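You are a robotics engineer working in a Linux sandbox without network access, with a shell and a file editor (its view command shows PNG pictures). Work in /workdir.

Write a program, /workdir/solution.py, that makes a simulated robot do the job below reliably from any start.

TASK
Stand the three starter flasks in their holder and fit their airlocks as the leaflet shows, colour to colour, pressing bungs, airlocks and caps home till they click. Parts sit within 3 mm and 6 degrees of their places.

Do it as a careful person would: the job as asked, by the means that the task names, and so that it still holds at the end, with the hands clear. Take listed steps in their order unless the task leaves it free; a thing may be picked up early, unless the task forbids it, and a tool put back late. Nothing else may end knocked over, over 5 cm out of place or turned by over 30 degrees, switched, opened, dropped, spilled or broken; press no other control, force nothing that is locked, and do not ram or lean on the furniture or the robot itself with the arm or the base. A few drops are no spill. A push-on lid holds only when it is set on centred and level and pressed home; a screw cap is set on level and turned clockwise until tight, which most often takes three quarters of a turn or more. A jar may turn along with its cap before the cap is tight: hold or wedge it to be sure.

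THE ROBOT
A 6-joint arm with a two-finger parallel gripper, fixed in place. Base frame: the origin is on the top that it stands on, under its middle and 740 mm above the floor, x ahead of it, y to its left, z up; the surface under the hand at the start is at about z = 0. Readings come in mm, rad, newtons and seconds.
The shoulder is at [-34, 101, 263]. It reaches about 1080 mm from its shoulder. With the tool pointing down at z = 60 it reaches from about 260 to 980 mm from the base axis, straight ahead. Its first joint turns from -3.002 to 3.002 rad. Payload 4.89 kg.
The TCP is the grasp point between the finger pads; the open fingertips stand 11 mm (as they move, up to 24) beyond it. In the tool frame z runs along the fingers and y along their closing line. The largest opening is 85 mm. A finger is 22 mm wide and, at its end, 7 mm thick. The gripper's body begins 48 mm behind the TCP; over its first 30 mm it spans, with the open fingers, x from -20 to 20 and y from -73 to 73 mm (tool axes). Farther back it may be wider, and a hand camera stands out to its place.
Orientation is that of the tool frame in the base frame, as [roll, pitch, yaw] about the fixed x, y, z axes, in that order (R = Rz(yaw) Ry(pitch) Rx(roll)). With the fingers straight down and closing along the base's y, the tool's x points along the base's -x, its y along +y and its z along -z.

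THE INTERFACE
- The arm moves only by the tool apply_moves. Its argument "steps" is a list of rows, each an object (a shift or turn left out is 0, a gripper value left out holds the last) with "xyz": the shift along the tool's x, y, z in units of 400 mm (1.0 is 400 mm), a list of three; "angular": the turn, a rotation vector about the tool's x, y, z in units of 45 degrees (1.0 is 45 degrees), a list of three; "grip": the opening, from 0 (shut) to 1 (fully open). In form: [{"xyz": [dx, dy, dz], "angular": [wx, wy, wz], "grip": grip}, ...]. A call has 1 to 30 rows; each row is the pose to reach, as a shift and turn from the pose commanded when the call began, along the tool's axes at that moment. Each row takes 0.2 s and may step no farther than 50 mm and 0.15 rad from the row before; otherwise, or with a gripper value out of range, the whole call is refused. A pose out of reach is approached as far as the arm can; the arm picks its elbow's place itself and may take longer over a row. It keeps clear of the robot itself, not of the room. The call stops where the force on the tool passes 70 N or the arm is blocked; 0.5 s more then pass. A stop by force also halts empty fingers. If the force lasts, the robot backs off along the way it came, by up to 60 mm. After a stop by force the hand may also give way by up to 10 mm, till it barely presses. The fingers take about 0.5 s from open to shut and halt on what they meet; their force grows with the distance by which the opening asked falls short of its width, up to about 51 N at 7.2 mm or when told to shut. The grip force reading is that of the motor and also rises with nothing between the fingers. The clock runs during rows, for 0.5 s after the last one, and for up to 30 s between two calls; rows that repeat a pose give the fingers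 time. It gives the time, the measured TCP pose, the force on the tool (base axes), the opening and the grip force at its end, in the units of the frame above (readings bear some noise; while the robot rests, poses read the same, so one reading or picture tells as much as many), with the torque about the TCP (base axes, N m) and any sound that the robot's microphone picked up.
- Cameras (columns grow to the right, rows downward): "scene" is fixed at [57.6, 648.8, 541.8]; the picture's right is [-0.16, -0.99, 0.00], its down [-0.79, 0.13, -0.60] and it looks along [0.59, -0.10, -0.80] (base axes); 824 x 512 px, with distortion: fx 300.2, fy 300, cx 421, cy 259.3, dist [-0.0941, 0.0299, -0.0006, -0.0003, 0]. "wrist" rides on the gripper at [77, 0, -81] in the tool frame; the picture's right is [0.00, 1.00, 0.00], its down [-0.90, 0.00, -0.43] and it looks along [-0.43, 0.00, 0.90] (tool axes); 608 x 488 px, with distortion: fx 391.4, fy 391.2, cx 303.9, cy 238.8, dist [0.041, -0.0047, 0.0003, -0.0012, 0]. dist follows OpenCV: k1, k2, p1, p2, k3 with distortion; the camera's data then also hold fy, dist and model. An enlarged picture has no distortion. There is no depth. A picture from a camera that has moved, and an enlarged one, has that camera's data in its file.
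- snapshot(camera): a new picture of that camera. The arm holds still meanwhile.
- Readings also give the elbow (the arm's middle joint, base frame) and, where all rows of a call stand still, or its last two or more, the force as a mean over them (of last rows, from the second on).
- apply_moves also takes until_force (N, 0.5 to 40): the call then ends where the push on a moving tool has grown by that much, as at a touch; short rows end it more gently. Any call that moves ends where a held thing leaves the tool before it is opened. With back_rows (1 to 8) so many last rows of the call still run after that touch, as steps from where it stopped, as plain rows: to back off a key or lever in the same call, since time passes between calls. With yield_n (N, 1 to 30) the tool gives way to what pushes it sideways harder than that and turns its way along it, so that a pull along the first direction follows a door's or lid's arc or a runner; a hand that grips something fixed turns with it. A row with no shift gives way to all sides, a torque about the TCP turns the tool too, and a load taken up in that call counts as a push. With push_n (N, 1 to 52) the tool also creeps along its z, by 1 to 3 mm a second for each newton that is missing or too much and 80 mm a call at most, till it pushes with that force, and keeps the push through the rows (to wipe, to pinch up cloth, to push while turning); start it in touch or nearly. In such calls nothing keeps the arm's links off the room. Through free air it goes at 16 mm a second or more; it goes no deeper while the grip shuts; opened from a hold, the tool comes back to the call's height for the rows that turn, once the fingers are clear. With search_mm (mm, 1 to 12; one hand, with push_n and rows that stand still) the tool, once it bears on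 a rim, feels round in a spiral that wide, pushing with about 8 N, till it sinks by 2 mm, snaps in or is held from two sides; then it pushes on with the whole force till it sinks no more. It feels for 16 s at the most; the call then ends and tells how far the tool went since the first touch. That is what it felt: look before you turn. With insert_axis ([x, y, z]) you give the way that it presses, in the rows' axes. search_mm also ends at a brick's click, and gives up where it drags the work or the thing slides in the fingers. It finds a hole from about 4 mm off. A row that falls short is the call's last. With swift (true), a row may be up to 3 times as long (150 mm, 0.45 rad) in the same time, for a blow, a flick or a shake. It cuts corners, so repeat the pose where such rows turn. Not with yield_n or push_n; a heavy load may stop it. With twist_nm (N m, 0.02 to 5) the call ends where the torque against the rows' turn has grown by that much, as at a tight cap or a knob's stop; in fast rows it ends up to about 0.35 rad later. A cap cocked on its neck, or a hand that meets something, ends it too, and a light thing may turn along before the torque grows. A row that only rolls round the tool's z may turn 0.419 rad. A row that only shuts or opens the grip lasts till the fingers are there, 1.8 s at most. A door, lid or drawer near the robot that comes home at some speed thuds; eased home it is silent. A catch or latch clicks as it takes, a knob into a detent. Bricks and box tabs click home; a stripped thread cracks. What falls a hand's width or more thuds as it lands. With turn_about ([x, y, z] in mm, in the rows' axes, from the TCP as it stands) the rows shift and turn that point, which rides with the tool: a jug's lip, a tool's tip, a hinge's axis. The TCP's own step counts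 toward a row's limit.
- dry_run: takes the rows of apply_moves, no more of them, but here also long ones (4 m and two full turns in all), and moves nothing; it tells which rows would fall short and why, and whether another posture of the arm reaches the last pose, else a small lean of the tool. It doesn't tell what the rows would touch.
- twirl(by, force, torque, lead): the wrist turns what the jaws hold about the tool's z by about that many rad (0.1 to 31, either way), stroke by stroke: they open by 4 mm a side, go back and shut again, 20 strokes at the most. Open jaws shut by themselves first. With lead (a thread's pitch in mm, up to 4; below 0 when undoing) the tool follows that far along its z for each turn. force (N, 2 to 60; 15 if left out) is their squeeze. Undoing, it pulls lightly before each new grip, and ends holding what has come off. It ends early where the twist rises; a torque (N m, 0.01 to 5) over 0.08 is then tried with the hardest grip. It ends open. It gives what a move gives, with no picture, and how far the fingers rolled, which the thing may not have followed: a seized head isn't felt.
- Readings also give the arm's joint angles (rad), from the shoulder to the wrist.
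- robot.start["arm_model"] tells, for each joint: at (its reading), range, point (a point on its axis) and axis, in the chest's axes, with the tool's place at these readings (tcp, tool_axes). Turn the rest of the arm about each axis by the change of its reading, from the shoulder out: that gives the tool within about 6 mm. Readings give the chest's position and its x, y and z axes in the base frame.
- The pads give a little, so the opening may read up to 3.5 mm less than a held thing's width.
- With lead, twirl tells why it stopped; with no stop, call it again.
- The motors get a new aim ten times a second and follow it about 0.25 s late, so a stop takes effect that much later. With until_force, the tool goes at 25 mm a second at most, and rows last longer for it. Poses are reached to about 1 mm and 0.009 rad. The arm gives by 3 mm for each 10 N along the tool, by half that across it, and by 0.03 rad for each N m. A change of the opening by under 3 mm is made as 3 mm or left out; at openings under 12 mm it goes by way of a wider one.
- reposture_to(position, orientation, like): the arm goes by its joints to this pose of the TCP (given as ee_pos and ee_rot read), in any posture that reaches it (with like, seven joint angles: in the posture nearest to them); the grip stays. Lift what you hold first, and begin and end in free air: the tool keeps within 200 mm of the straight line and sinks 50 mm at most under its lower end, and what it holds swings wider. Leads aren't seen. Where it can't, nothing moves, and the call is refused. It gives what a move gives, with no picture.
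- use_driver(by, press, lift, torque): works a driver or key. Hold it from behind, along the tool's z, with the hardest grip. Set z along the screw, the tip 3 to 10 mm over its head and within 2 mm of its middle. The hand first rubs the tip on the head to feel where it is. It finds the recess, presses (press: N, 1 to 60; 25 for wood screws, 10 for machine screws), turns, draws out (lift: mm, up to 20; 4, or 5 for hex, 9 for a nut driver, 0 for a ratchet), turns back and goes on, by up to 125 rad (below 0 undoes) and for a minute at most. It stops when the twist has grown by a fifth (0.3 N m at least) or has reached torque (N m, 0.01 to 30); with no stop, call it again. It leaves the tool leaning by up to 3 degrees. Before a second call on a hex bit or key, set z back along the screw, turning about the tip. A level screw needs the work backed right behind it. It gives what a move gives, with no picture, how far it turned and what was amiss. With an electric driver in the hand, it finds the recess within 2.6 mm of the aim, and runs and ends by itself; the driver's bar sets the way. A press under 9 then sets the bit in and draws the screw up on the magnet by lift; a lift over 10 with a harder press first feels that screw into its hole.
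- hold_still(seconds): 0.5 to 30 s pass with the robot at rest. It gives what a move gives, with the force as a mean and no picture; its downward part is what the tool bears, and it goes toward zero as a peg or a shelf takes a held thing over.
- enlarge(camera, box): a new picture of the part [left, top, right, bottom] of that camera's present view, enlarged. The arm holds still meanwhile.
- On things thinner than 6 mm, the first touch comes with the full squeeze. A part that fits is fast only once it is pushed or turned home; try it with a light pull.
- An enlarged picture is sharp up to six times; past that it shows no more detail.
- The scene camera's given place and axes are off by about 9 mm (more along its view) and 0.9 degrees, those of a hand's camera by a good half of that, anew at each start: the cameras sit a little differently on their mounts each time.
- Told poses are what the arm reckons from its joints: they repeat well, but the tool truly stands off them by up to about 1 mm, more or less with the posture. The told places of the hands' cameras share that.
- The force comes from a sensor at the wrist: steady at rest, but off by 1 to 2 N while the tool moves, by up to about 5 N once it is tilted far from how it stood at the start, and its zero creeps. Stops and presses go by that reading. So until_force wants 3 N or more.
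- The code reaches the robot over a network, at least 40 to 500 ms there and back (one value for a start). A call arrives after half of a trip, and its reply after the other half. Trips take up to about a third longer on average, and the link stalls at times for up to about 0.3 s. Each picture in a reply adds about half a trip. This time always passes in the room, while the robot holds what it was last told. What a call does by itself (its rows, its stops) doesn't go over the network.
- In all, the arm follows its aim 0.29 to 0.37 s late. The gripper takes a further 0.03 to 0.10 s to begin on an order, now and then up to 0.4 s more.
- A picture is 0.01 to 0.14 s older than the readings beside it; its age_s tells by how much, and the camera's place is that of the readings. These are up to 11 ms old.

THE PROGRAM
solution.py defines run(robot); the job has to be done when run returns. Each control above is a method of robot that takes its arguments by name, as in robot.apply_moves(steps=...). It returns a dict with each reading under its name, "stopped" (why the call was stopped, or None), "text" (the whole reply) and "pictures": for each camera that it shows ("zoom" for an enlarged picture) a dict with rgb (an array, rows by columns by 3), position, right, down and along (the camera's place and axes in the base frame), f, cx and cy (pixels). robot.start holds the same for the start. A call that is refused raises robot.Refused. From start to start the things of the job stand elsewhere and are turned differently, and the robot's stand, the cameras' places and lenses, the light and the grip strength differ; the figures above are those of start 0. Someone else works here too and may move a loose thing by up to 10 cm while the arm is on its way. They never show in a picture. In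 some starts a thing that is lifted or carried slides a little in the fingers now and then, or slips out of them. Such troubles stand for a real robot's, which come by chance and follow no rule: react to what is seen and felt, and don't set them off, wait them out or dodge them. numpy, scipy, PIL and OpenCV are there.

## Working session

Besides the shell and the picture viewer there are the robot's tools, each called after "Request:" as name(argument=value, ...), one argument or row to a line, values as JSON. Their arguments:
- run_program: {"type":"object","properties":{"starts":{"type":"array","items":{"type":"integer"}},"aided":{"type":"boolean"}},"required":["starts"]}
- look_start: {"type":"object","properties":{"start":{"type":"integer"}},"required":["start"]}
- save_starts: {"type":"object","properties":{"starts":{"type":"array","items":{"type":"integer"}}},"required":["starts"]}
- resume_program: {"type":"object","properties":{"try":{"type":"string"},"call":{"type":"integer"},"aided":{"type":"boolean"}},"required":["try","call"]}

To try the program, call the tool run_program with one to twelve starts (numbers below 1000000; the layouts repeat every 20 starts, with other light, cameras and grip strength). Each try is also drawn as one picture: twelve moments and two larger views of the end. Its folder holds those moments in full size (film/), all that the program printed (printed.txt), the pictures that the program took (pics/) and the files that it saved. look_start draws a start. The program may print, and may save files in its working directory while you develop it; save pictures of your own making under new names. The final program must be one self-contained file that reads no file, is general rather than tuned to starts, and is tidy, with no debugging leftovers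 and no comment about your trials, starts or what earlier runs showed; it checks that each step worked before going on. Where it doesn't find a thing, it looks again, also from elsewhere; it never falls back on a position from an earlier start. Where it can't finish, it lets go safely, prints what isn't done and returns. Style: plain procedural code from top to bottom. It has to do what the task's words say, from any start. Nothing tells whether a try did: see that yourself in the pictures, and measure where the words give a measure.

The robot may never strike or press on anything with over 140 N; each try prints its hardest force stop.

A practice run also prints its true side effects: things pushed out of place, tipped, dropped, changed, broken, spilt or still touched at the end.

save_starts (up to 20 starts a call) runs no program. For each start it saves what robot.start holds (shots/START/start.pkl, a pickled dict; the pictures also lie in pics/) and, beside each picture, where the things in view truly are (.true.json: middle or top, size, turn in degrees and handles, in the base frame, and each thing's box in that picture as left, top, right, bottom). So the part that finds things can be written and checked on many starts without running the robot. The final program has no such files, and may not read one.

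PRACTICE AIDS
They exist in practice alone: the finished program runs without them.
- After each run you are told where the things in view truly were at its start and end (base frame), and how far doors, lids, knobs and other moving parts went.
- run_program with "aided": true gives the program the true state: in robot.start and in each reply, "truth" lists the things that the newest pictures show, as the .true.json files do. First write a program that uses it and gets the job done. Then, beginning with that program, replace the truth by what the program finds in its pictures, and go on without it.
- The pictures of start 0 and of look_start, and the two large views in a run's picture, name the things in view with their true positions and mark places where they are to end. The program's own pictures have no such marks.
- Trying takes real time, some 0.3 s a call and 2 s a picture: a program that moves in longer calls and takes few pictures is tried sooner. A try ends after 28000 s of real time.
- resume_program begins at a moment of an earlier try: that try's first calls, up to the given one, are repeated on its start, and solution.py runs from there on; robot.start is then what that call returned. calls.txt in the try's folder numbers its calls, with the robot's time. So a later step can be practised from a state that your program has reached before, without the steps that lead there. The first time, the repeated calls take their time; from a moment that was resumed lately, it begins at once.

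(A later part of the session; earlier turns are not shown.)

```bash
cd /workdir && wc -l dev/*.py && cat build.sh && cat dev/p1_geometry.py dev/p2_motion.py
```

```text
    79 dev/base0.py
   123 dev/dev.py
    20 dev/e1.py
    44 dev/e2.py
    19 dev/e3.py
   307 dev/p1_geometry.py
   203 dev/p2_motion.py
   550 dev/p3_vision.py
   193 dev/p4_plan.py
   604 dev/p5_job.py
    38 dev/survey0.py
    34 dev/x_exp.py
    36 dev/x_shapes.py
     3 dev/x_survey.py
  2253 total
#!/bin/bash
# build.sh            -> final program
# build.sh V [RESUME] [EXTRA] -> with development hooks
cd /workdir
cat dev/p1_geometry.py dev/p2_motion.py dev/p3_vision.py dev/p4_plan.py dev/p5_job.py > solution.py
if [ -n "$1" ]; then
  echo -e "\nVERBOSE = $1\nRESUME = '$2'" >> solution.py
  cat dev/dev.py >> solution.py
  if [ -n "$3" ]; then cat $3 >> solution.py; fi
fi
python -c "import ast;ast.parse(open('solution.py').read())"
"""Stand three flasks in their holder, then fit bungs, airlocks, bells and caps, colour to colour.

Lengths are in mm, angles in rad, forces in N. A thing is a dict with its kind, its colour and its
pose: "o" is the middle of its lower end and "R" its axes, of which z runs up through it.
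"""
import types

import cv2
import numpy as np
from scipy.sparse.csgraph import dijkstra
from scipy.spatial.transform import Rotation

S = types.SimpleNamespace()  # what is known of the robot and the bench
UP = np.array([0.0, 0.0, 1.0])
COLOURS = ("red", "yellow", "blue")


class Trouble(Exception):
    """A step did not work."""


# ---------------------------------------------------------------- shapes of the things

# Each part is a stack of cones: (lower height, its radius, upper height, its radius, how it looks).
CONES = {
    "flask": [(0, 36, 10, 42.5, "glass"), (10, 42.5, 59.5, 29.45, "glass"), (59.5, 29.45, 81.6, 22.95, "colour"),
              (81.6, 22.95, 103, 17, "glass"), (103, 17, 140, 18.5, "glass")],
    "bung": [(0, 12.3, 6.8, 14.55, "colour"), (6.8, 14.55, 21, 14.55, "colour"), (21, 19.5, 31, 19.5, "colour"),
             (31, 19.5, 32, 18.5, "colour")],
    "airlock": [(0, 3.45, 8, 4.65, "grey"), (8, 4.65, 28, 4.65, "grey"), (28, 9.6, 35, 17, "grey"),
                (35, 17.65, 48.8, 17.65, "colour"), (48.8, 17.05, 94, 17.05, "grey")],
    "bell": [(0, 11, 40, 11, "grey"), (40, 11, 42, 9, "grey")],
    "cap": [(0, 20.2, 11, 20.2, "colour"), (11, 20.2, 12, 19.2, "colour")],
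}
# The outline that the hand keeps clear of: (heights, radii).
OUTLINE = {
    "flask": ((0, 8, 14, 103, 140), (36, 42.5, 42.5, 19, 19)),
    "bung": ((0, 18, 32), (14, 19.5, 19.5)),
    "airlock": ((0, 25, 33, 94), (4.5, 5, 17, 17)),
    "bell": ((0, 42), (11, 11)),
    "cap": ((0, 12), (20.2, 20.2)),
}
# A part on its side: (the rise of its axis, the height of its lower end's middle).
LYING = {"flask": (-0.18, 43.6), "bung": (0.33, 11.3), "airlock": (0, 17), "bell": (0, 11), "cap": (0, 20.2)}
PITCH, POCKET_FLOOR, HOLDER_TOP = 108.0, 6.0, 22.0
STAND_SIZE = np.array([184.0, 56.0, 36.0])
LEAFLET_WIDTH, LEAFLET_LENGTH, LEAFLET_LEAN = 420.0, 297.0, 0.47
# The holder's x runs from red to blue and its y toward the wall. The arm stays short of the wall
# and above the gear that stands at both ends of the bench: boxes as (low corner, high corner).
WALL = 440.0
BENCH_GEAR = [((470, -30, 0), (640, 160, 106)), ((640, -20, 0), (1300, 440, 275)),
              ((-1100, -360, 0), (-600, 0, 250))]
UNSEEN = [((-420, -350, 0), (640, 440, 150)), ((-340, 240, 0), (300, 440, 275))]  # until it has been looked at
WORK_AREA = ((-470.0, -345.0), (530.0, 430.0))


def unit(v):
    return v / np.linalg.norm(v, axis=-1, keepdims=True)


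def turn(rotation_vector):
    return Rotation.from_rotvec(rotation_vector).as_matrix()


def turn_vector(R):
    return Rotation.from_matrix(R).as_rotvec()


def angle_between(a, b):
    return np.arccos(np.clip(np.sum(unit(a) * unit(b), -1), -1, 1))


def align(a, b):
    """The smallest turn that takes direction a to direction b."""
    normal = np.cross(a, b)
    if np.linalg.norm(normal) < 1e-9:
        normal = np.cross(a, [0.6, 0.48, 0.64])
    return turn(unit(normal) * angle_between(a, b))


def level(yaw):
    return np.array([np.cos(yaw), np.sin(yaw), 0.0])


def lying_axis(kind, heading):
    return np.cos(LYING[kind][0]) * heading + np.sin(LYING[kind][0]) * UP


def new_thing(kind, colour, o, R):
    return {"kind": kind, "colour": colour, "o": np.array(o, float), "R": R, "state": "loose"}


def known_things():
    """All things whose place is known, but for the bells that are inside their airlocks."""
    return [S.holder] + S.fixtures + [part for part in S.parts if part["state"] != "lost"
                                      and (part["kind"], part["state"]) != ("bell", "fitted")]


def name_of(thing):
    return "bell" if thing["kind"] == "bell" else f"{thing['colour']} {thing['kind']}"


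def axis_of(thing):
    return thing["R"][:, 2]


def is_upright(thing):
    return bool(axis_of(thing)[2] > 0.95)


def yaw_of(thing):
    return np.arctan2(thing["R"][1, 0], thing["R"][0, 0])


def length_of(thing):
    return OUTLINE[thing["kind"]][0][-1]


def on_axis(thing, height):
    return thing["o"] + height * axis_of(thing)


def middle_of(thing):
    return on_axis(thing, length_of(thing) / 2)


def turned_round(thing):
    """The same thing with its ends exchanged."""
    return dict(thing, o=on_axis(thing, length_of(thing)), R=thing["R"] * (1, -1, -1))


def to_world(thing, points):
    return thing["o"] + np.asarray(points, float) @ thing["R"].T


def to_local(thing, points):
    return (points - thing["o"]) @ thing["R"]


def circle(radius, height, count):
    a = np.arange(count) * 2 * np.pi / count
    return np.stack([radius * np.cos(a), radius * np.sin(a), np.full(count, float(height))], 1)


def pocket_x(colour):
    return (COLOURS.index(colour) - 1) * PITCH


def box_distance(points, low, high):
    d = np.maximum(np.asarray(low) - points, points - np.asarray(high))
    return np.linalg.norm(np.maximum(d, 0), axis=-1) + np.minimum(d.max(-1), 0)


def distance_to(thing, points):
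    """About how far the points lie outside a thing."""
    p = to_local(thing, points)
    if thing["kind"] == "holder":
        block = box_distance(p, (-163, -69, -20), (163, 55, HOLDER_TOP))
        brackets = box_distance(p, (-185, -20, -20), (185, 20, 12))
        across = np.hypot(p[..., 0] - PITCH * np.clip(np.round(p[..., 0] / PITCH), -1, 1), p[..., 1])
        return np.maximum(np.minimum(block, brackets), np.minimum(41 - across, p[..., 2] - POCKET_FLOOR))
    if thing["kind"] == "stand":
        return box_distance(p, STAND_SIZE * (-0.5, -0.5, -1), STAND_SIZE * (0.5, 0.5, 1))
    if thing["kind"] == "leaflet":
        block = box_distance(p, (-LEAFLET_WIDTH / 2 - 4, -6, -20), (LEAFLET_WIDTH / 2 + 4, 200, 270))
        return np.maximum(block, p[..., 2] * np.sin(LEAFLET_LEAN) - p[..., 1] * np.cos(LEAFLET_LEAN) - 6)
    heights, radii = OUTLINE[thing["kind"]]
    out = np.hypot(p[..., 0], p[..., 1]) - np.interp(p[..., 2], heights, radii)
    beyond = np.maximum(-p[..., 2], p[..., 2] - heights[-1])
    return np.hypot(np.maximum(out, 0), np.maximum(beyond, 0)) + np.minimum(np.maximum(out, beyond), 0)


def is_on_bench(place, rolled):
    """Whether a part can be at a place: over the table, farther along its front if it has rolled, and not in the
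    robot's foot, the gear or the leaflet's pictures."""
    bench = to_local(S.holder, place)
    more = np.array([130.0 * (rolled and bench[1] < 0), 0])
    return (np.all(bench[:2] > WORK_AREA[0] - more) and np.all(bench[:2] < WORK_AREA[1] + more)
            and np.linalg.norm(place[:2]) > 135 and all(box_distance(bench, *box) > 0 for box in BENCH_GEAR)
            and all(distance_to(thing, place) > -10 for thing in S.fixtures if thing["kind"] == "leaflet"))


def skin(thing):
    """Points on a part's surface, in its own axes."""
    heights, radii = OUTLINE[thing["kind"]]
    levels = np.union1d(heights, np.arange(0, heights[-1], 24))
    return np.vstack([circle(np.interp(h, heights, radii), h, 12) for h in levels])


# ---------------------------------------------------------------- the arm

SHOULDER = np.array([60.0, 0.0, 263.0])
UPPER_ARM, FOREARM, SIDE_OFFSET, WRIST_OFFSET, TOOL_LENGTH = 425.0, 392.0, 134.0, 100.0, 242.0
PLATE = ((-135, -215, 67), (152, 132, 102))  # overhangs the robot's foot
JOINT_LOW = np.array([-2.9, -1.6, 0.16, -1.1, 0.35, -2.98])
JOINT_HIGH = np.array([2.9, 1.9, 2.73, 4.7, 2.79, 2.98])
# Balls that cover the links: (along the upper arm, along the forearm, sideways, along the wrist, radius).
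ARM_BALLS = np.array(
    [(x, 0, 138, 0, 56) for x in range(85, 426, 68)]
    + [(425, 0, n, 0, 58) for n in (50, 95)]
    + [(425, x, 7, 0, 46) for x in range(0, 393, 49)]
    + [(425, x, 10, 0, 66) for x in range(147, 393, 35)]
    + [(425, 392, 50, 0, 45), (425, 392, 95, 0, 44)]
    + [(425, 392, 134, u, 45) for u in (-20, 20, 60, 100)], float)


def arm_axes(q):
    """For rows of joint angles: the directions of the links, the TCP and the tool's axes."""
    base, shoulder, elbow, pitch, swing, roll = (q[:, i:i + 1] for i in range(6))
    ahead = np.hstack([np.cos(base), np.sin(base), 0 * base])
    side = np.cross(UP, ahead)
    upper = np.sin(shoulder) * ahead + np.cos(shoulder) * UP
    fore = np.sin(shoulder + elbow) * ahead + np.cos(shoulder + elbow) * UP
    wrist = np.cos(shoulder + elbow - pitch) * ahead - np.sin(shoulder + elbow - pitch) * UP
    z = np.cos(swing) * side + np.sin(swing) * np.cross(side, wrist)
    x = -wrist * np.cos(roll) - np.cross(z, wrist) * np.sin(roll)
    p = SHOULDER + UPPER_ARM * upper + FOREARM * fore + SIDE_OFFSET * side + WRIST_OFFSET * wrist + TOOL_LENGTH * z
    return np.stack([upper, fore, side, wrist], 1), p, np.stack([x, np.cross(z, x), z], -1)


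def joints_for(p, R):
    """Joint angles for rows of tool poses, with the elbow up; NaN where a pose is out of reach."""
    x, z = R[..., 0], R[..., 2]
    w = p - TOOL_LENGTH * z - SHOULDER
    with np.errstate(invalid="ignore"):
        base = np.arctan2(w[..., 1], w[..., 0]) - np.arcsin(SIDE_OFFSET / np.hypot(w[..., 0], w[..., 1]))
        ahead = np.stack([np.cos(base), np.sin(base), 0 * base], -1)
        dip = np.arctan2(-np.sum(z * ahead, -1), -z[..., 2])
        wrist = np.cos(dip)[..., None] * ahead - np.sin(dip)[..., None] * UP
        out, up = np.sum((w - WRIST_OFFSET * wrist) * ahead, -1), (w - WRIST_OFFSET * wrist)[..., 2]
        elbow = np.arccos((out ** 2 + up ** 2 - UPPER_ARM ** 2 - FOREARM ** 2) / (2 * UPPER_ARM * FOREARM))
        shoulder = np.arctan2(out, up) - np.arctan2(FOREARM * np.sin(elbow), UPPER_ARM + FOREARM * np.cos(elbow))
        swing = np.arccos(np.sum(z * np.cross(UP, ahead), -1))
    roll = np.arctan2(np.sum(np.cross(x, wrist) * z, -1), -np.sum(wrist * x, -1))
    q = np.stack([base, shoulder, elbow, shoulder + elbow - dip, swing, roll], -1)
    centre = (JOINT_LOW + JOINT_HIGH) / 2
    return (q - centre + np.pi) % (2 * np.pi) - np.pi + centre


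def in_range(q):
    return np.all((q >= JOINT_LOW) & (q <= JOINT_HIGH), -1)


def elbow_room(q):
    """For rows of joint angles: how much nearer to the wall the elbow, which stands out sideways, may come.

    The arm is mounted so that it can always turn while its upper arm stands upright."""
    housing = to_local(S.holder, SHOULDER + (UPPER_ARM, 0, 188, 0) @ arm_axes(q)[0])
    return max(WALL - S.doubt - 66, to_local(S.holder, SHOULDER)[1] + 189) - housing[:, 1]


def fingertip(opening):
    """How far the fingertips stand beyond the TCP."""
    return np.interp(opening, (0, 20, 30, 41, 60, 85), (23.7, 24, 23.3, 22.2, 18.6, 11))


def hand_balls(opening):
    """Balls that cover the hand, as (x, y, z, radius) in the tool's axes; the 24 of the fingers come first."""
    y, z = opening / 2, fingertip(opening)
    fingers = [(x * (11 - r), side * (y + r), z - back, r) for side in (-1, 1) for x in (-1, 0, 1)
               for back, r in ((3, 3.2), (9, 5.6), (19, 6.8), (31, 7))]
    links = [(x, side * (y + out), z - back, r) for side in (-1, 1) for x in (-7, 7)
             for out, back, r in ((11, 42, 11), (19, 54, 13))]
    knuckles = [(x, side * 44, depth, 19) for side in (-1, 1) for x in (-4, 4) for depth in (-62, -92)]
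    body = [(0, 0, -72, 26), (0, 0, -105, 41), (0, 0, -140, 43), (0, 0, -175, 44), (0, 0, -215, 44), (0, 0, -262, 45),
            (82, 0, -92, 28), (50, 0, -110, 24), (-36, 0, -88, 22), (-36, 0, -104, 22)]
    return np.array(fingers + links + knuckles + body, float)


def clearance(q, opening, held=None, touching=()):
    """For rows of joint angles: how far the fingers and their load stay from all that they aren't meant to be
    touching, and how far the rest of the arm stays from everything."""
    links, p, R = arm_axes(q)
    hand = hand_balls(opening)
    fine = 24
    if held is not None:
        points = to_world(held, skin(held))
        hand = np.vstack([np.c_[points, np.zeros(len(points))], hand])
        fine += len(points)
    hand_points = p[:, None] + hand[:, :3] @ R.transpose(0, 2, 1)
    arm_points = SHOULDER + ARM_BALLS[:, :4] @ links
    points = np.concatenate([hand_points, arm_points], 1)
    radii = np.r_[hand[:, 3], ARM_BALLS[:, 4]]

    # Gaps count several times over where the hand has to come close: to the table, and to what it handles.
    bench = to_local(S.holder, points)
    d = points[..., 2] - radii
    d[:, :fine] = 4 * d[:, :fine] + 2
    d = np.minimum(d, WALL - S.doubt - bench[..., 1] - radii)
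    for low, high in S.keep_out:
        d = np.minimum(d, box_distance(bench, low, high) - radii)
    foot = np.maximum(np.hypot(points[..., 0], points[..., 1]) - 155, points[..., 2] - 70)
    mast = np.hypot(points[..., 0] + 90, points[..., 1] + 170) - 35
    d = np.minimum(d, np.minimum.reduce([foot, box_distance(points, *PLATE), mast]) - radii)
    for thing in known_things():
        if thing is not S.held:
            handled = any(thing is other for other in touching)
            near = points[..., 2] - radii < (330 if thing["kind"] == "leaflet" else thing["o"][2] + 200)
            near[:, :fine] &= not handled
            gaps = distance_to(thing, points[near]) - radii[np.nonzero(near)[1]]
            d[near] = np.minimum(d[near], gaps * (3 if handled and thing["kind"] in CONES else 1))

    own = np.r_[:fine:5, fine:len(hand)]
    gaps = np.linalg.norm(hand_points[:, own, None] - arm_points[:, None, :16], axis=-1)
    gaps = (gaps - hand[own, 3, None] - ARM_BALLS[:16, 4]).min((1, 2))
    pedestal = (np.hypot(hand_points[..., 0] - SHOULDER[0], hand_points[..., 1]) - 75 - hand[:, 3]).min(1)
    return d[:, :fine].min(1), np.minimum.reduce([d[:, fine:].min(1), gaps - 6, pedestal])


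# ---------------------------------------------------------------- moving

ROW_MM, ROW_RAD = 47.0, 0.14
JOINT_LEVER = np.array([800.0, 700.0, 520.0, 330.0, 330.0, 260.0])
TRAVEL_MARGIN = 18.0


def set_pose(p, R):
    S.p, S.R = p, R
    if S.held is not None:
        S.held["o"], S.held["R"] = p + R @ S.grasp["o"], R @ S.grasp["R"]


def note(reply):
    """Keep a reply's readings."""
    S.reply = reply
    set_pose(np.array(reply["ee_pos"], float), Rotation.from_euler("xyz", reply["ee_rot"]).as_matrix())
    S.force = np.array(reply["wrist_force"], float)
    S.width, S.joints = reply["grip_width"], np.delete(reply["joint angles"], 2)
    S.clicked = S.clicked or any(sound in str(reply.get("heard")) for sound in ("snap", "click"))


def send(poses, **options):
    """Take the tool through the poses; False if it was stopped or fell short."""
    for first in range(0, len(poses), 30):
        batch = poses[first:first + 30]
        rows = [{"xyz": (S.aim_R.T @ (p - S.aim_p) / 400).tolist(),
                 "angular": (turn_vector(S.aim_R.T @ R) / (np.pi / 4)).tolist(),
                 "grip": S.opening / 85} for p, R in batch]
        try:
            note(S.robot.apply_moves(steps=rows, **options))
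        except S.robot.Refused as refusal:
            raise Trouble(f"a move was refused ({refusal})")
        S.aim_p, S.aim_R = batch[-1]
        if S.reply["stopped"] or "out of reach" in S.reply["text"]:
            S.aim_p, S.aim_R = S.p, S.R
            return False
    return True


def straight(p0, R0, p1, R1, step):
    """Poses along a straight line, without its first."""
    twist = turn_vector(R1 @ R0.T)
    count = int(max(1, np.ceil(np.linalg.norm(p1 - p0) / step), np.ceil(np.linalg.norm(twist) / ROW_RAD)))
    return [(p0 + s * (p1 - p0), turn(s * twist) @ R0) for s in np.arange(1, count + 1) / count]


def slide(p, R=None, step=25.0, **options):
    """Take the tool's aim straight to a pose."""
    return send(straight(S.aim_p, S.aim_R, p, S.aim_R if R is None else R, step), **options)


def steer(p, R, **options):
    """Take the tool itself straight to a pose, allowing for how far it now stands off its aim."""
    return slide(p + S.aim_p - S.p, R @ S.R.T @ S.aim_R, **options)


def set_opening(opening):
    S.opening = float(np.clip(opening, 0, 85))
    send([(S.aim_p, S.aim_R)])


def carries_flask():
    return S.held is not None and S.held["kind"] == "flask" and is_upright(S.grasp["origin"])


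def travel_slack(q):
    """For rows of joint angles, by how much the needs of free travel are exceeded: to keep clear of things, to pass
    over the loose ones wherever they may have been moved, to keep a held flask upright and the elbow off the wall."""
    fingers, rest = clearance(q, max(S.width, S.opening), S.grasp)
    _, p, R = arm_axes(q)
    points = hand_balls(S.width)[:, :3] if S.held is None else to_world(S.grasp, skin(S.grasp))
    flasks_about = S.held is None and any(part["kind"] == "flask" and part["state"] != "fitted" for part in S.parts)
    height = p[:, 2] + (R[:, 2] @ points.T).min(1) - (145 if flasks_about else 50)
    upright = 0 * height
    if carries_flask():
        upright = 200 * (0.2 - angle_between(R @ axis_of(S.grasp), UP))
    return np.stack([np.minimum(fingers, rest + 4) - TRAVEL_MARGIN, height, upright, elbow_room(q)], 1)


def way_stations(ends, spread, count):
    """Postures to travel by: above and inside both ends and upright along the wall, or else scattered between them."""
    if count:
        share = S.random.uniform(-0.1, 1.1, (count, 1))
        q = ends[0] + share * (ends[1] - ends[0]) + spread * S.random.normal(size=(count, 6))
        _, p, R = arm_axes(np.clip(q, JOINT_LOW, JOINT_HIGH))
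        p[:, 2] = S.random.uniform(min(arm_axes(ends)[1][:, 2]), 480, count)
        if carries_flask():
            R = np.array([align(r @ axis_of(S.grasp), UP) @ r for r in R])
    else:
        _, p, R = arm_axes(ends)
        moves = [(up, inward) for up in (0, 35, 80, 140, 220) for inward in (0, 110, 240) if up or inward]
        p = np.vstack([p + up * UP - inward * unit((p - SHOULDER) * (1, 1, 0)) for up, inward in moves])
        upright = ends + ends[:, 1:2] * (0, -1, 1, 0, 0, 0)
        upright[:, 0] = yaw_of(S.holder)
        _, along_wall, axes = arm_axes(upright)
        p, R = np.vstack([p, along_wall]), np.vstack([R] * len(moves) + [axes])
    q = joints_for(p, R)
    q = q[in_range(q)]
    return q[np.all(travel_slack(q) >= np.minimum(travel_slack(ends).min(0), 0), 1)] if len(q) else q


def find_route(start, goal):
    """Postures that lead clear of everything from start to goal, or None."""
    nodes = ends = np.array([start, goal])
    at_ends = travel_slack(ends) - (1, 3, 3, 1)
    checked = {}

    def is_free(a, b):
        q = np.linspace(nodes[a], nodes[b], int(np.linalg.norm((nodes[a] - nodes[b]) * JOINT_LEVER) / 20) + 3)
        from_ends = np.linalg.norm((q[:, None] - ends) * JOINT_LEVER, axis=-1)
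        needed = (at_ends + from_ends[..., None] * (0.08, 0.3, 0.1, 0.01)).min(1)
        return np.all(travel_slack(q) >= np.minimum(needed, 0))

    for spread, count in ((0, 0), (0.25, 60), (0.5, 120), (0.9, 200)):
        nodes = np.vstack([nodes, way_stations(ends, spread, count)])
        cost = np.linalg.norm((nodes[:, None] - nodes) * JOINT_LEVER, axis=-1) + 60
        for (a, b), free in checked.items():
            if not free:
                cost[a, b] = cost[b, a] = 0
        for _ in range(150):
            before = dijkstra(cost, indices=0, return_predecessors=True)[1]
            if before[1] < 0:
                break
            path = [1]
            while path[0] != 0:
                path.insert(0, before[path[0]])
            for a, b in zip(path, path[1:]):
                if (a, b) not in checked:
                    checked[a, b] = is_free(a, b)
                if not checked[a, b]:
                    cost[a, b] = cost[b, a] = 0
                    break
            else:
                return nodes[path]
    return None


def take_working_posture():
    """Swing an arm that stands in another posture, as with its wrist turned over, off the wall and bring it round there."""
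    ahead, away = arm_axes(S.joints[None])[1][0] - SHOULDER, to_world(S.holder, (0, -150, 0)) - SHOULDER
    swing = np.arctan2(np.cross(ahead, away)[2], ahead[:2] @ away[:2])
    _, points, axes = arm_axes(S.joints + np.linspace(0, swing, int(abs(swing) / 0.05) + 2)[:, None] * (1, 0, 0, 0, 0, 0))
    send(list(zip(points, axes)))
    q = np.array([np.arctan2(away[1], away[0]) - 0.27, 0, np.pi / 2, np.pi / 2, np.pi / 2, 0])
    _, (p,), (R,) = arm_axes(q[None])
    try:
        note(S.robot.reposture_to(position=p.tolist(), orientation=Rotation.from_matrix(R).as_euler("xyz").tolist(),
                                  like=np.insert(q, 2, 0).tolist()))
    except S.robot.Refused as refusal:
        raise Trouble(f"the arm could not take its working posture ({refusal})")
    S.aim_p, S.aim_R = S.p, S.R


def travel(p, R):
    """Take the tool to a pose in free air, round whatever is in the way."""
    if abs(S.joints - joints_for(S.p, S.R)).max() > 1:
        take_working_posture()
    route = find_route(joints_for(S.aim_p, S.aim_R), joints_for(p, R))
    if route is None:
        raise Trouble("no free way for the arm")
    poses = []
    for a, b in zip(route, route[1:]):
        _, points, axes = arm_axes(np.linspace(a, b, 41))
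        shifts = np.linalg.norm(np.diff(points, axis=0), axis=1) / ROW_MM
        turns = np.linalg.norm(turn_vector(axes[1:] @ axes[:-1].transpose(0, 2, 1)), axis=1) / ROW_RAD
        effort = np.r_[0, np.cumsum(np.maximum(shifts, turns) + 1e-6)]
        shares = np.interp(np.linspace(0, effort[-1], int(effort[-1] * 1.02) + 2)[1:], effort, np.linspace(0, 1, 41))
        _, points, axes = arm_axes(a + shares[:, None] * (b - a))
        poses += list(zip(points, axes)) + [(points[-1], axes[-1])]
    if not send(poses[:-1]):
        raise Trouble(f"the arm was stopped on its way ({S.reply['stopped'] or 'out of reach'})")
    if np.linalg.norm(S.p - S.aim_p) > 5 or np.linalg.norm(turn_vector(S.R @ S.aim_R.T)) > 0.03:
        S.aim_p, S.aim_R = S.p, S.R


def viewpoint(target, distance, away_from=(), along=None):
    """A tool pose that shows the target to the hand's camera: not from the given directions, and from steeply above
    or else as nearly along a line as can be."""
    tilts, bearings, rolls = np.meshgrid(np.radians([4, 14, 24, 34, 44, 54]), np.arange(12) * np.pi / 6,
                                         np.arange(12) * np.pi / 6)
    tilts, bearings, rolls = tilts.ravel(), bearings.ravel(), rolls.ravel()
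    outward = np.stack([np.sin(tilts) * np.cos(bearings), np.sin(tilts) * np.sin(bearings), np.cos(tilts)], 1)
    right = unit(np.cross(outward, np.stack([np.cos(rolls), np.sin(rolls), 0 * rolls], 1)))
    R = np.stack([right, np.cross(-outward, right), -outward], -1) @ turn([-0.1, 0, 0]) @ S.camera_axes
    p = target + distance * outward - R @ S.camera_place
    q = joints_for(p, R)
    cost = np.linalg.norm((q - joints_for(S.aim_p, S.aim_R)) * JOINT_LEVER, axis=1) + 900 * tilts
    if along is not None:
        cost += 3000 * np.arccos(np.minimum(abs(outward @ along), 1))
    for direction in away_from:
        cost += 3000 * np.maximum(0.55 - angle_between(outward, direction), 0)
    possible = in_range(q) & (elbow_room(q) > 8)
    order = [i for i in np.argsort(cost) if possible[i]]
    for i in order[:300]:
        sight = target + np.arange(70, distance, 15)[:, None] * outward[i]
        blocked = any(distance_to(thing, sight).min() < 12 < distance_to(thing, target)
                      for thing in known_things() if thing is not S.held)
        if not blocked and np.all(travel_slack(q[i:i + 1]) >= (8, 0, 0, 0)):
            return p[i], R[i]
    raise Trouble("no place to look from")
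```

```bash
cd /workdir && cat dev/p4_plan.py
```

```text
# ---------------------------------------------------------------- planning

STEPS = ("flask", "bung", "airlock", "bell", "cap")
SEATS = {"flask": 0.0, "bung": 120.0, "airlock": 124.0, "bell": 158.0, "cap": 209.0}  # over the flask's bottom
# Ways to hold a part: (its width there, the lowest height that the fingertips reach, how far they reach past its axis,
# the hand's leans from that axis in degrees, a drawback).
HOLDS = {
    "flask": [(35, 113, 14, (0, 15, 30, 45), 0)],
    "bung": [(38, 22, 0, (0, 12, 24, 36), 0), (38, 22, 5, (50, 65, 80), 20)],
    "airlock": [(33.5, 52, 9, (45, 60, 75, 90), 0), (33.5, 66, 9, (45, 60, 75, 90), 8), (33.5, 38, 9, (60, 75, 90), 8),
                (33.5, 76, 0, (0, 20), 0), (33.5, 44, 9, (105, 120, 135), 20), (33.5, 58, 4, (60, 75, 90, 105, 120), 25)],
    "bell": [(21.5, 33, 0, (0,), 0), (21.5, 33, 0, (12, 24, 36), 12), (21.5, 31, 3.5, (50, 65), 30)],
    "cap": [(41, 1.5, 0, (0, 12, 24, 36), 0), (41, 1.5, 5, (50, 65), 20)],
}
# Further ways, only to draw a part out of a corner or to turn it over.
MAKESHIFT_HOLDS = {
    "flask": [(35, 113, 7, (45, 53, 60), 10), (35, 101, 9, (75, 90, 105, 120), 30), (59, 60, 9, (75, 90, 105), 70)],
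    "bung": [(29, 6, 5, (90, 105, 120, 135), 30)],
    "airlock": [(33.5, 82, 9, (60, 75, 90, 105), 45), (33.5, 82, 4, (60, 75, 90, 105), 55), (8.5, 2, 5, (75, 90, 105), 60)],
    "bell": [(21.5, 22, 3.5, (50, 65), 10), (21.5, 12, 5, (75, 90, 105, 120, 135), 30)],
    "cap": [(41, -15, 7, (120, 135), 30)],
}
# The flasks are a tight fit. In the middle pocket one comes to rest leaning: (shift, turn) in the holder's axes.
POCKET_FIT = {"red": ((0, 0.7, 0), (0, 0, 0)), "yellow": ((-1.8, -1.7, 2.8), (-0.058, 0.061, 0)),
              "blue": ((0, 0, 0), (0, 0, 0))}
STAND_OFF, HOVER = 70.0, 46.0


def part_named(kind, colour):
    return next(part for part in S.parts if (part["kind"], part["colour"]) == (kind, colour))


def column(colour):
    return [thing for thing in known_things() if thing["colour"] == colour and thing["state"] == "fitted"]


def seat_of(part):
    """The part as it is to end: in or on its flask once that stands, and else where that flask is to stand."""
    base = part_named("flask", part["colour"])
    if base["state"] != "fitted":
        shift, twist = POCKET_FIT[part["colour"]]
        base = {"o": to_world(S.holder, np.add(shift, (pocket_x(part["colour"]), 0, POCKET_FLOOR))),
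                "R": S.holder["R"] @ turn(twist)}
    return dict(part, o=on_axis(base, SEATS[part["kind"]]), R=base["R"], state="fitted", drawback=0)


def release_pose(grasp, goal):
    """Where a part is let go. The fingers don't fit into an airlock, so a bell is let go from the rim's height:
    plumb over its seat, and a little uphill of that where the airlock leans."""
    if goal["kind"] == "bell" and goal["state"] == "fitted":
        rim = SEATS["airlock"] + CONES["airlock"][-1][2] - SEATS["bell"]
        return dict(goal, o=goal["o"] + (rim + 2 - grasp["lowest"]) * unit(UP - 0.4 * axis_of(goal)))
    return goal


def grasps_for(part, holds):
    """The part's pose in the tool's axes, for each way to hold it."""
    grasps = []
    for hold in holds:
        width, lowest, past, leans, drawback = hold
        for lean in np.radians(np.union1d(leans, np.negative(leans))):
            R = turn([0, np.pi + lean, 0])
            x = 6 * np.sign(lean) * (past < 7)
            height = lowest + past * abs(np.cos(lean)) + (11 - abs(x)) * abs(np.sin(lean))
            grip = np.array([x, 0, fingertip(width) - past])
            cost = drawback + (0 if part["kind"] == "airlock" else 15 * abs(lean))
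            grasps.append(dict(part, o=grip - height * R[:, 2], R=R, lowest=lowest, height=height, width=width, cost=cost,
                               firm=hold in HOLDS[part["kind"]]))
    return sorted(grasps, key=lambda grasp: grasp["cost"])


def end_grasps(part):
    """The same for taking a short part that lies on its side by its two ends."""
    length = length_of(part)
    return [dict(part, o=np.array([x, side * length / 2, fingertip(length) - 7]), R=turn([side * np.pi / 2, 0, 0]),
                 lowest=0, height=length / 2, width=length, cost=70, firm=False)
            for x in (0, -6, 6) for side in (-1, 1) if length < 60 and abs(axis_of(part)[2]) < 0.5]


def hand_pose(pose, grasp, spins=0.0):
    """The tool's pose that brings a grasped part to a pose, turned about its own axis by each of the spins."""
    R = pose["R"] @ turn(np.multiply.outer(spins, UP)) @ grasp["R"].T
    return pose["o"] - R @ grasp["o"], R


def crowding(p, R, opening, held, touching, least):
    """For rows of tool poses: a cost that grows near things and near the joints' limits; infinite if too near."""
    q = joints_for(p, R)
    cost, valid = np.full(len(q), np.inf), in_range(q)
    if valid.any():
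        q = q[valid]
        fingers, rest = clearance(q, opening, held, touching)
        cramp = np.maximum(0.25 - np.minimum(q - JOINT_LOW, JOINT_HIGH - q), 0).sum(1)
        cost[valid] = (np.interp(fingers - least, (-2, 0, 6), (70, 18, 0), left=np.inf)
                       + np.interp(rest, (3, 7, 28), (70, 21, 0), left=np.inf)
                       + np.interp(elbow_room(q), (0, 14), (40, 0), left=np.inf) + 60 * cramp)
    return cost


def way_up(pose):
    """The way in which a part is lifted from a pose: along its axis or plumb, and away from the robot's plate."""
    out = axis_of(pose) if pose["state"] == "fitted" or is_upright(pose) else UP
    points = to_world(pose, skin(pose))
    gaps = (points - np.clip(points, *PLATE)) * (1, 1, 0)
    if pose["state"] == "loose" and gaps.any() and np.linalg.norm(gaps, axis=1).min() < 22:
        return unit(out + unit(gaps.mean(0)))
    return out


def plan_reach(part, pose, grasp, spins=np.arange(48) * np.pi / 24):
    """The best way for the hand to be at a part's pose: free to come or go empty, and free to go or come loaded."""
    fitted = pose["state"] == "fitted"
    touching = [part] + (column(part["colour"]) if fitted else [])
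    supports = touching + [S.holder] + S.fixtures
    out, width = way_up(pose), grasp["width"]
    p, R = hand_pose(pose, grasp, spins)
    cost = 8 * angle_between(R[..., 2], -UP) + crowding(p, R, width, None, touching, 2)
    if fitted and part["kind"] == "flask":  # it will be turned either way in its pocket
        cost = np.max([np.roll(cost, k) for k in range(-2, 3)], 0)
    least, i = -2, cost.argmin()
    if pose is part and np.isfinite(cost[i]):  # it may stay as close to things as it is now
        least = min(least, clearance(joints_for(p[i:i + 1], R[i:i + 1]), width, grasp, supports)[0][0] - 2)
    for height in (HOVER, HOVER / 2, 8):
        live = np.isfinite(cost)
        if not live.any():
            return None
        cost[live] += crowding(p[live] + height * out, R[live], width, grasp, supports, least) / 3
    live = np.isfinite(cost)
    p, R, spins, cost = p[live], R[live], spins[live], cost[live]
    best = None
    for spare, rise, drawback in ((18, 0, 0), (18, 1, 4), (9, 0, 14), (9, 1, 18), (5.5, 0, 45)):
        if len(p) and (best is None or best["cost"] > cost.min() + drawback):
            away = STAND_OFF * unit(rise * UP - R[..., 2])
            total = cost + drawback + np.max([crowding(p + share * away, R, width + spare, None, touching, 2)
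                                              for share in (0, 0.15, 0.35, 0.6, 1)], 0)
            detours = np.linalg.norm((joints_for(p, R) - joints_for(S.aim_p, S.aim_R)) * JOINT_LEVER, axis=1)
            i = np.argmin(total + detours / 250)
            if total[i] < (np.inf if best is None else best["cost"]):
                best = {"cost": total[i], "spin": spins[i], "away": away[i], "out": out, "opening": width + spare}
    return best


def plan_move(part, goals, least=np.inf):
    """The best (grasp, way to pick the part up, goal) for taking it to one of the goals, or None if none costs less."""
    best = None
    makeshift = goals[0]["state"] == "loose" and (part["kind"] in ("flask", "airlock") or not is_upright(part))
    holds = HOLDS[part["kind"]] + MAKESHIFT_HOLDS[part["kind"]] * makeshift
    for grasp in grasps_for(part, holds) + end_grasps(part) * makeshift:
        pick = plan_reach(part, part, grasp) if grasp["cost"] < least else None
        for goal in goals:
            cost = np.inf if pick is None else grasp["cost"] + pick["cost"] + goal["drawback"]
            place = plan_reach(part, release_pose(grasp, goal), grasp) if cost < least else None
            if place is not None and cost + place["cost"] < least:
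                best, least = (grasp, pick, goal), cost + place["cost"]
    return best


def free_spots(part):
    """Poses on the bare table at which a part is easy to take and out of the way."""
    grid = to_world(S.holder, grid_of((-400, -240), (400, 300), 0, 20.0)).reshape(-1, 3)
    others = [thing for thing in known_things() if thing is not part] + [seat_of(f) for f in S.parts if f["kind"] == "flask"]
    room = np.min([distance_to(thing, grid + z * UP) for thing in others for z in (10, 100)], 0)
    reach = np.linalg.norm(grid[:, :2], axis=1)
    cost = (4 * np.maximum(110 - room, 0) + 2 * np.maximum(abs(reach - 560) - 120, 0)
            + 0.1 * np.linalg.norm(grid - part["o"], axis=1))
    kind, standing, lying = part["kind"], [], []
    for _ in range(3):
        place = grid[cost.argmin()]
        cost[np.linalg.norm(grid - place, axis=1) < 90] = np.inf
        standing.append(dict(part, o=place, R=np.eye(3), state="loose", drawback=0))
        lying.append(dict(part, o=place + LYING[kind][1] * UP + length_of(part) / 2 * unit(place), state="loose", flat=True,
                          R=align(UP, lying_axis(kind, -unit(place))), drawback=0 if kind == "airlock" else 60 + 60 * part["moves"]))
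    return lying if kind == "airlock" else standing + lying * (not is_upright(part))


def is_in_the_way(part):
    """Whether a loose part lies where a flask is to stand, or would be hard to take once the flasks stand there."""
    points = to_world(part, skin(part))
    flasks = [other for other in S.parts if other["kind"] == "flask" and other["state"] != "fitted" and other is not part]
    if not flasks or distance_to(S.holder, points).min() > 45:
        return False
    if any(distance_to(seat_of(flask), points).min() < 8 for flask in flasks):
        return True
    earlier = [other for other in S.parts if STEPS.index(other["kind"]) < STEPS.index(part["kind"])]
    present = [dict(other) for other in earlier]
    for other in earlier:
        other.update(seat_of(other))
    plan = plan_move(part, [seat_of(part)])
    for other, state in zip(earlier, present):
        other.update(state)
    return bool(earlier) and (plan is None or plan[0]["cost"] + plan[1]["cost"] > 45)
```

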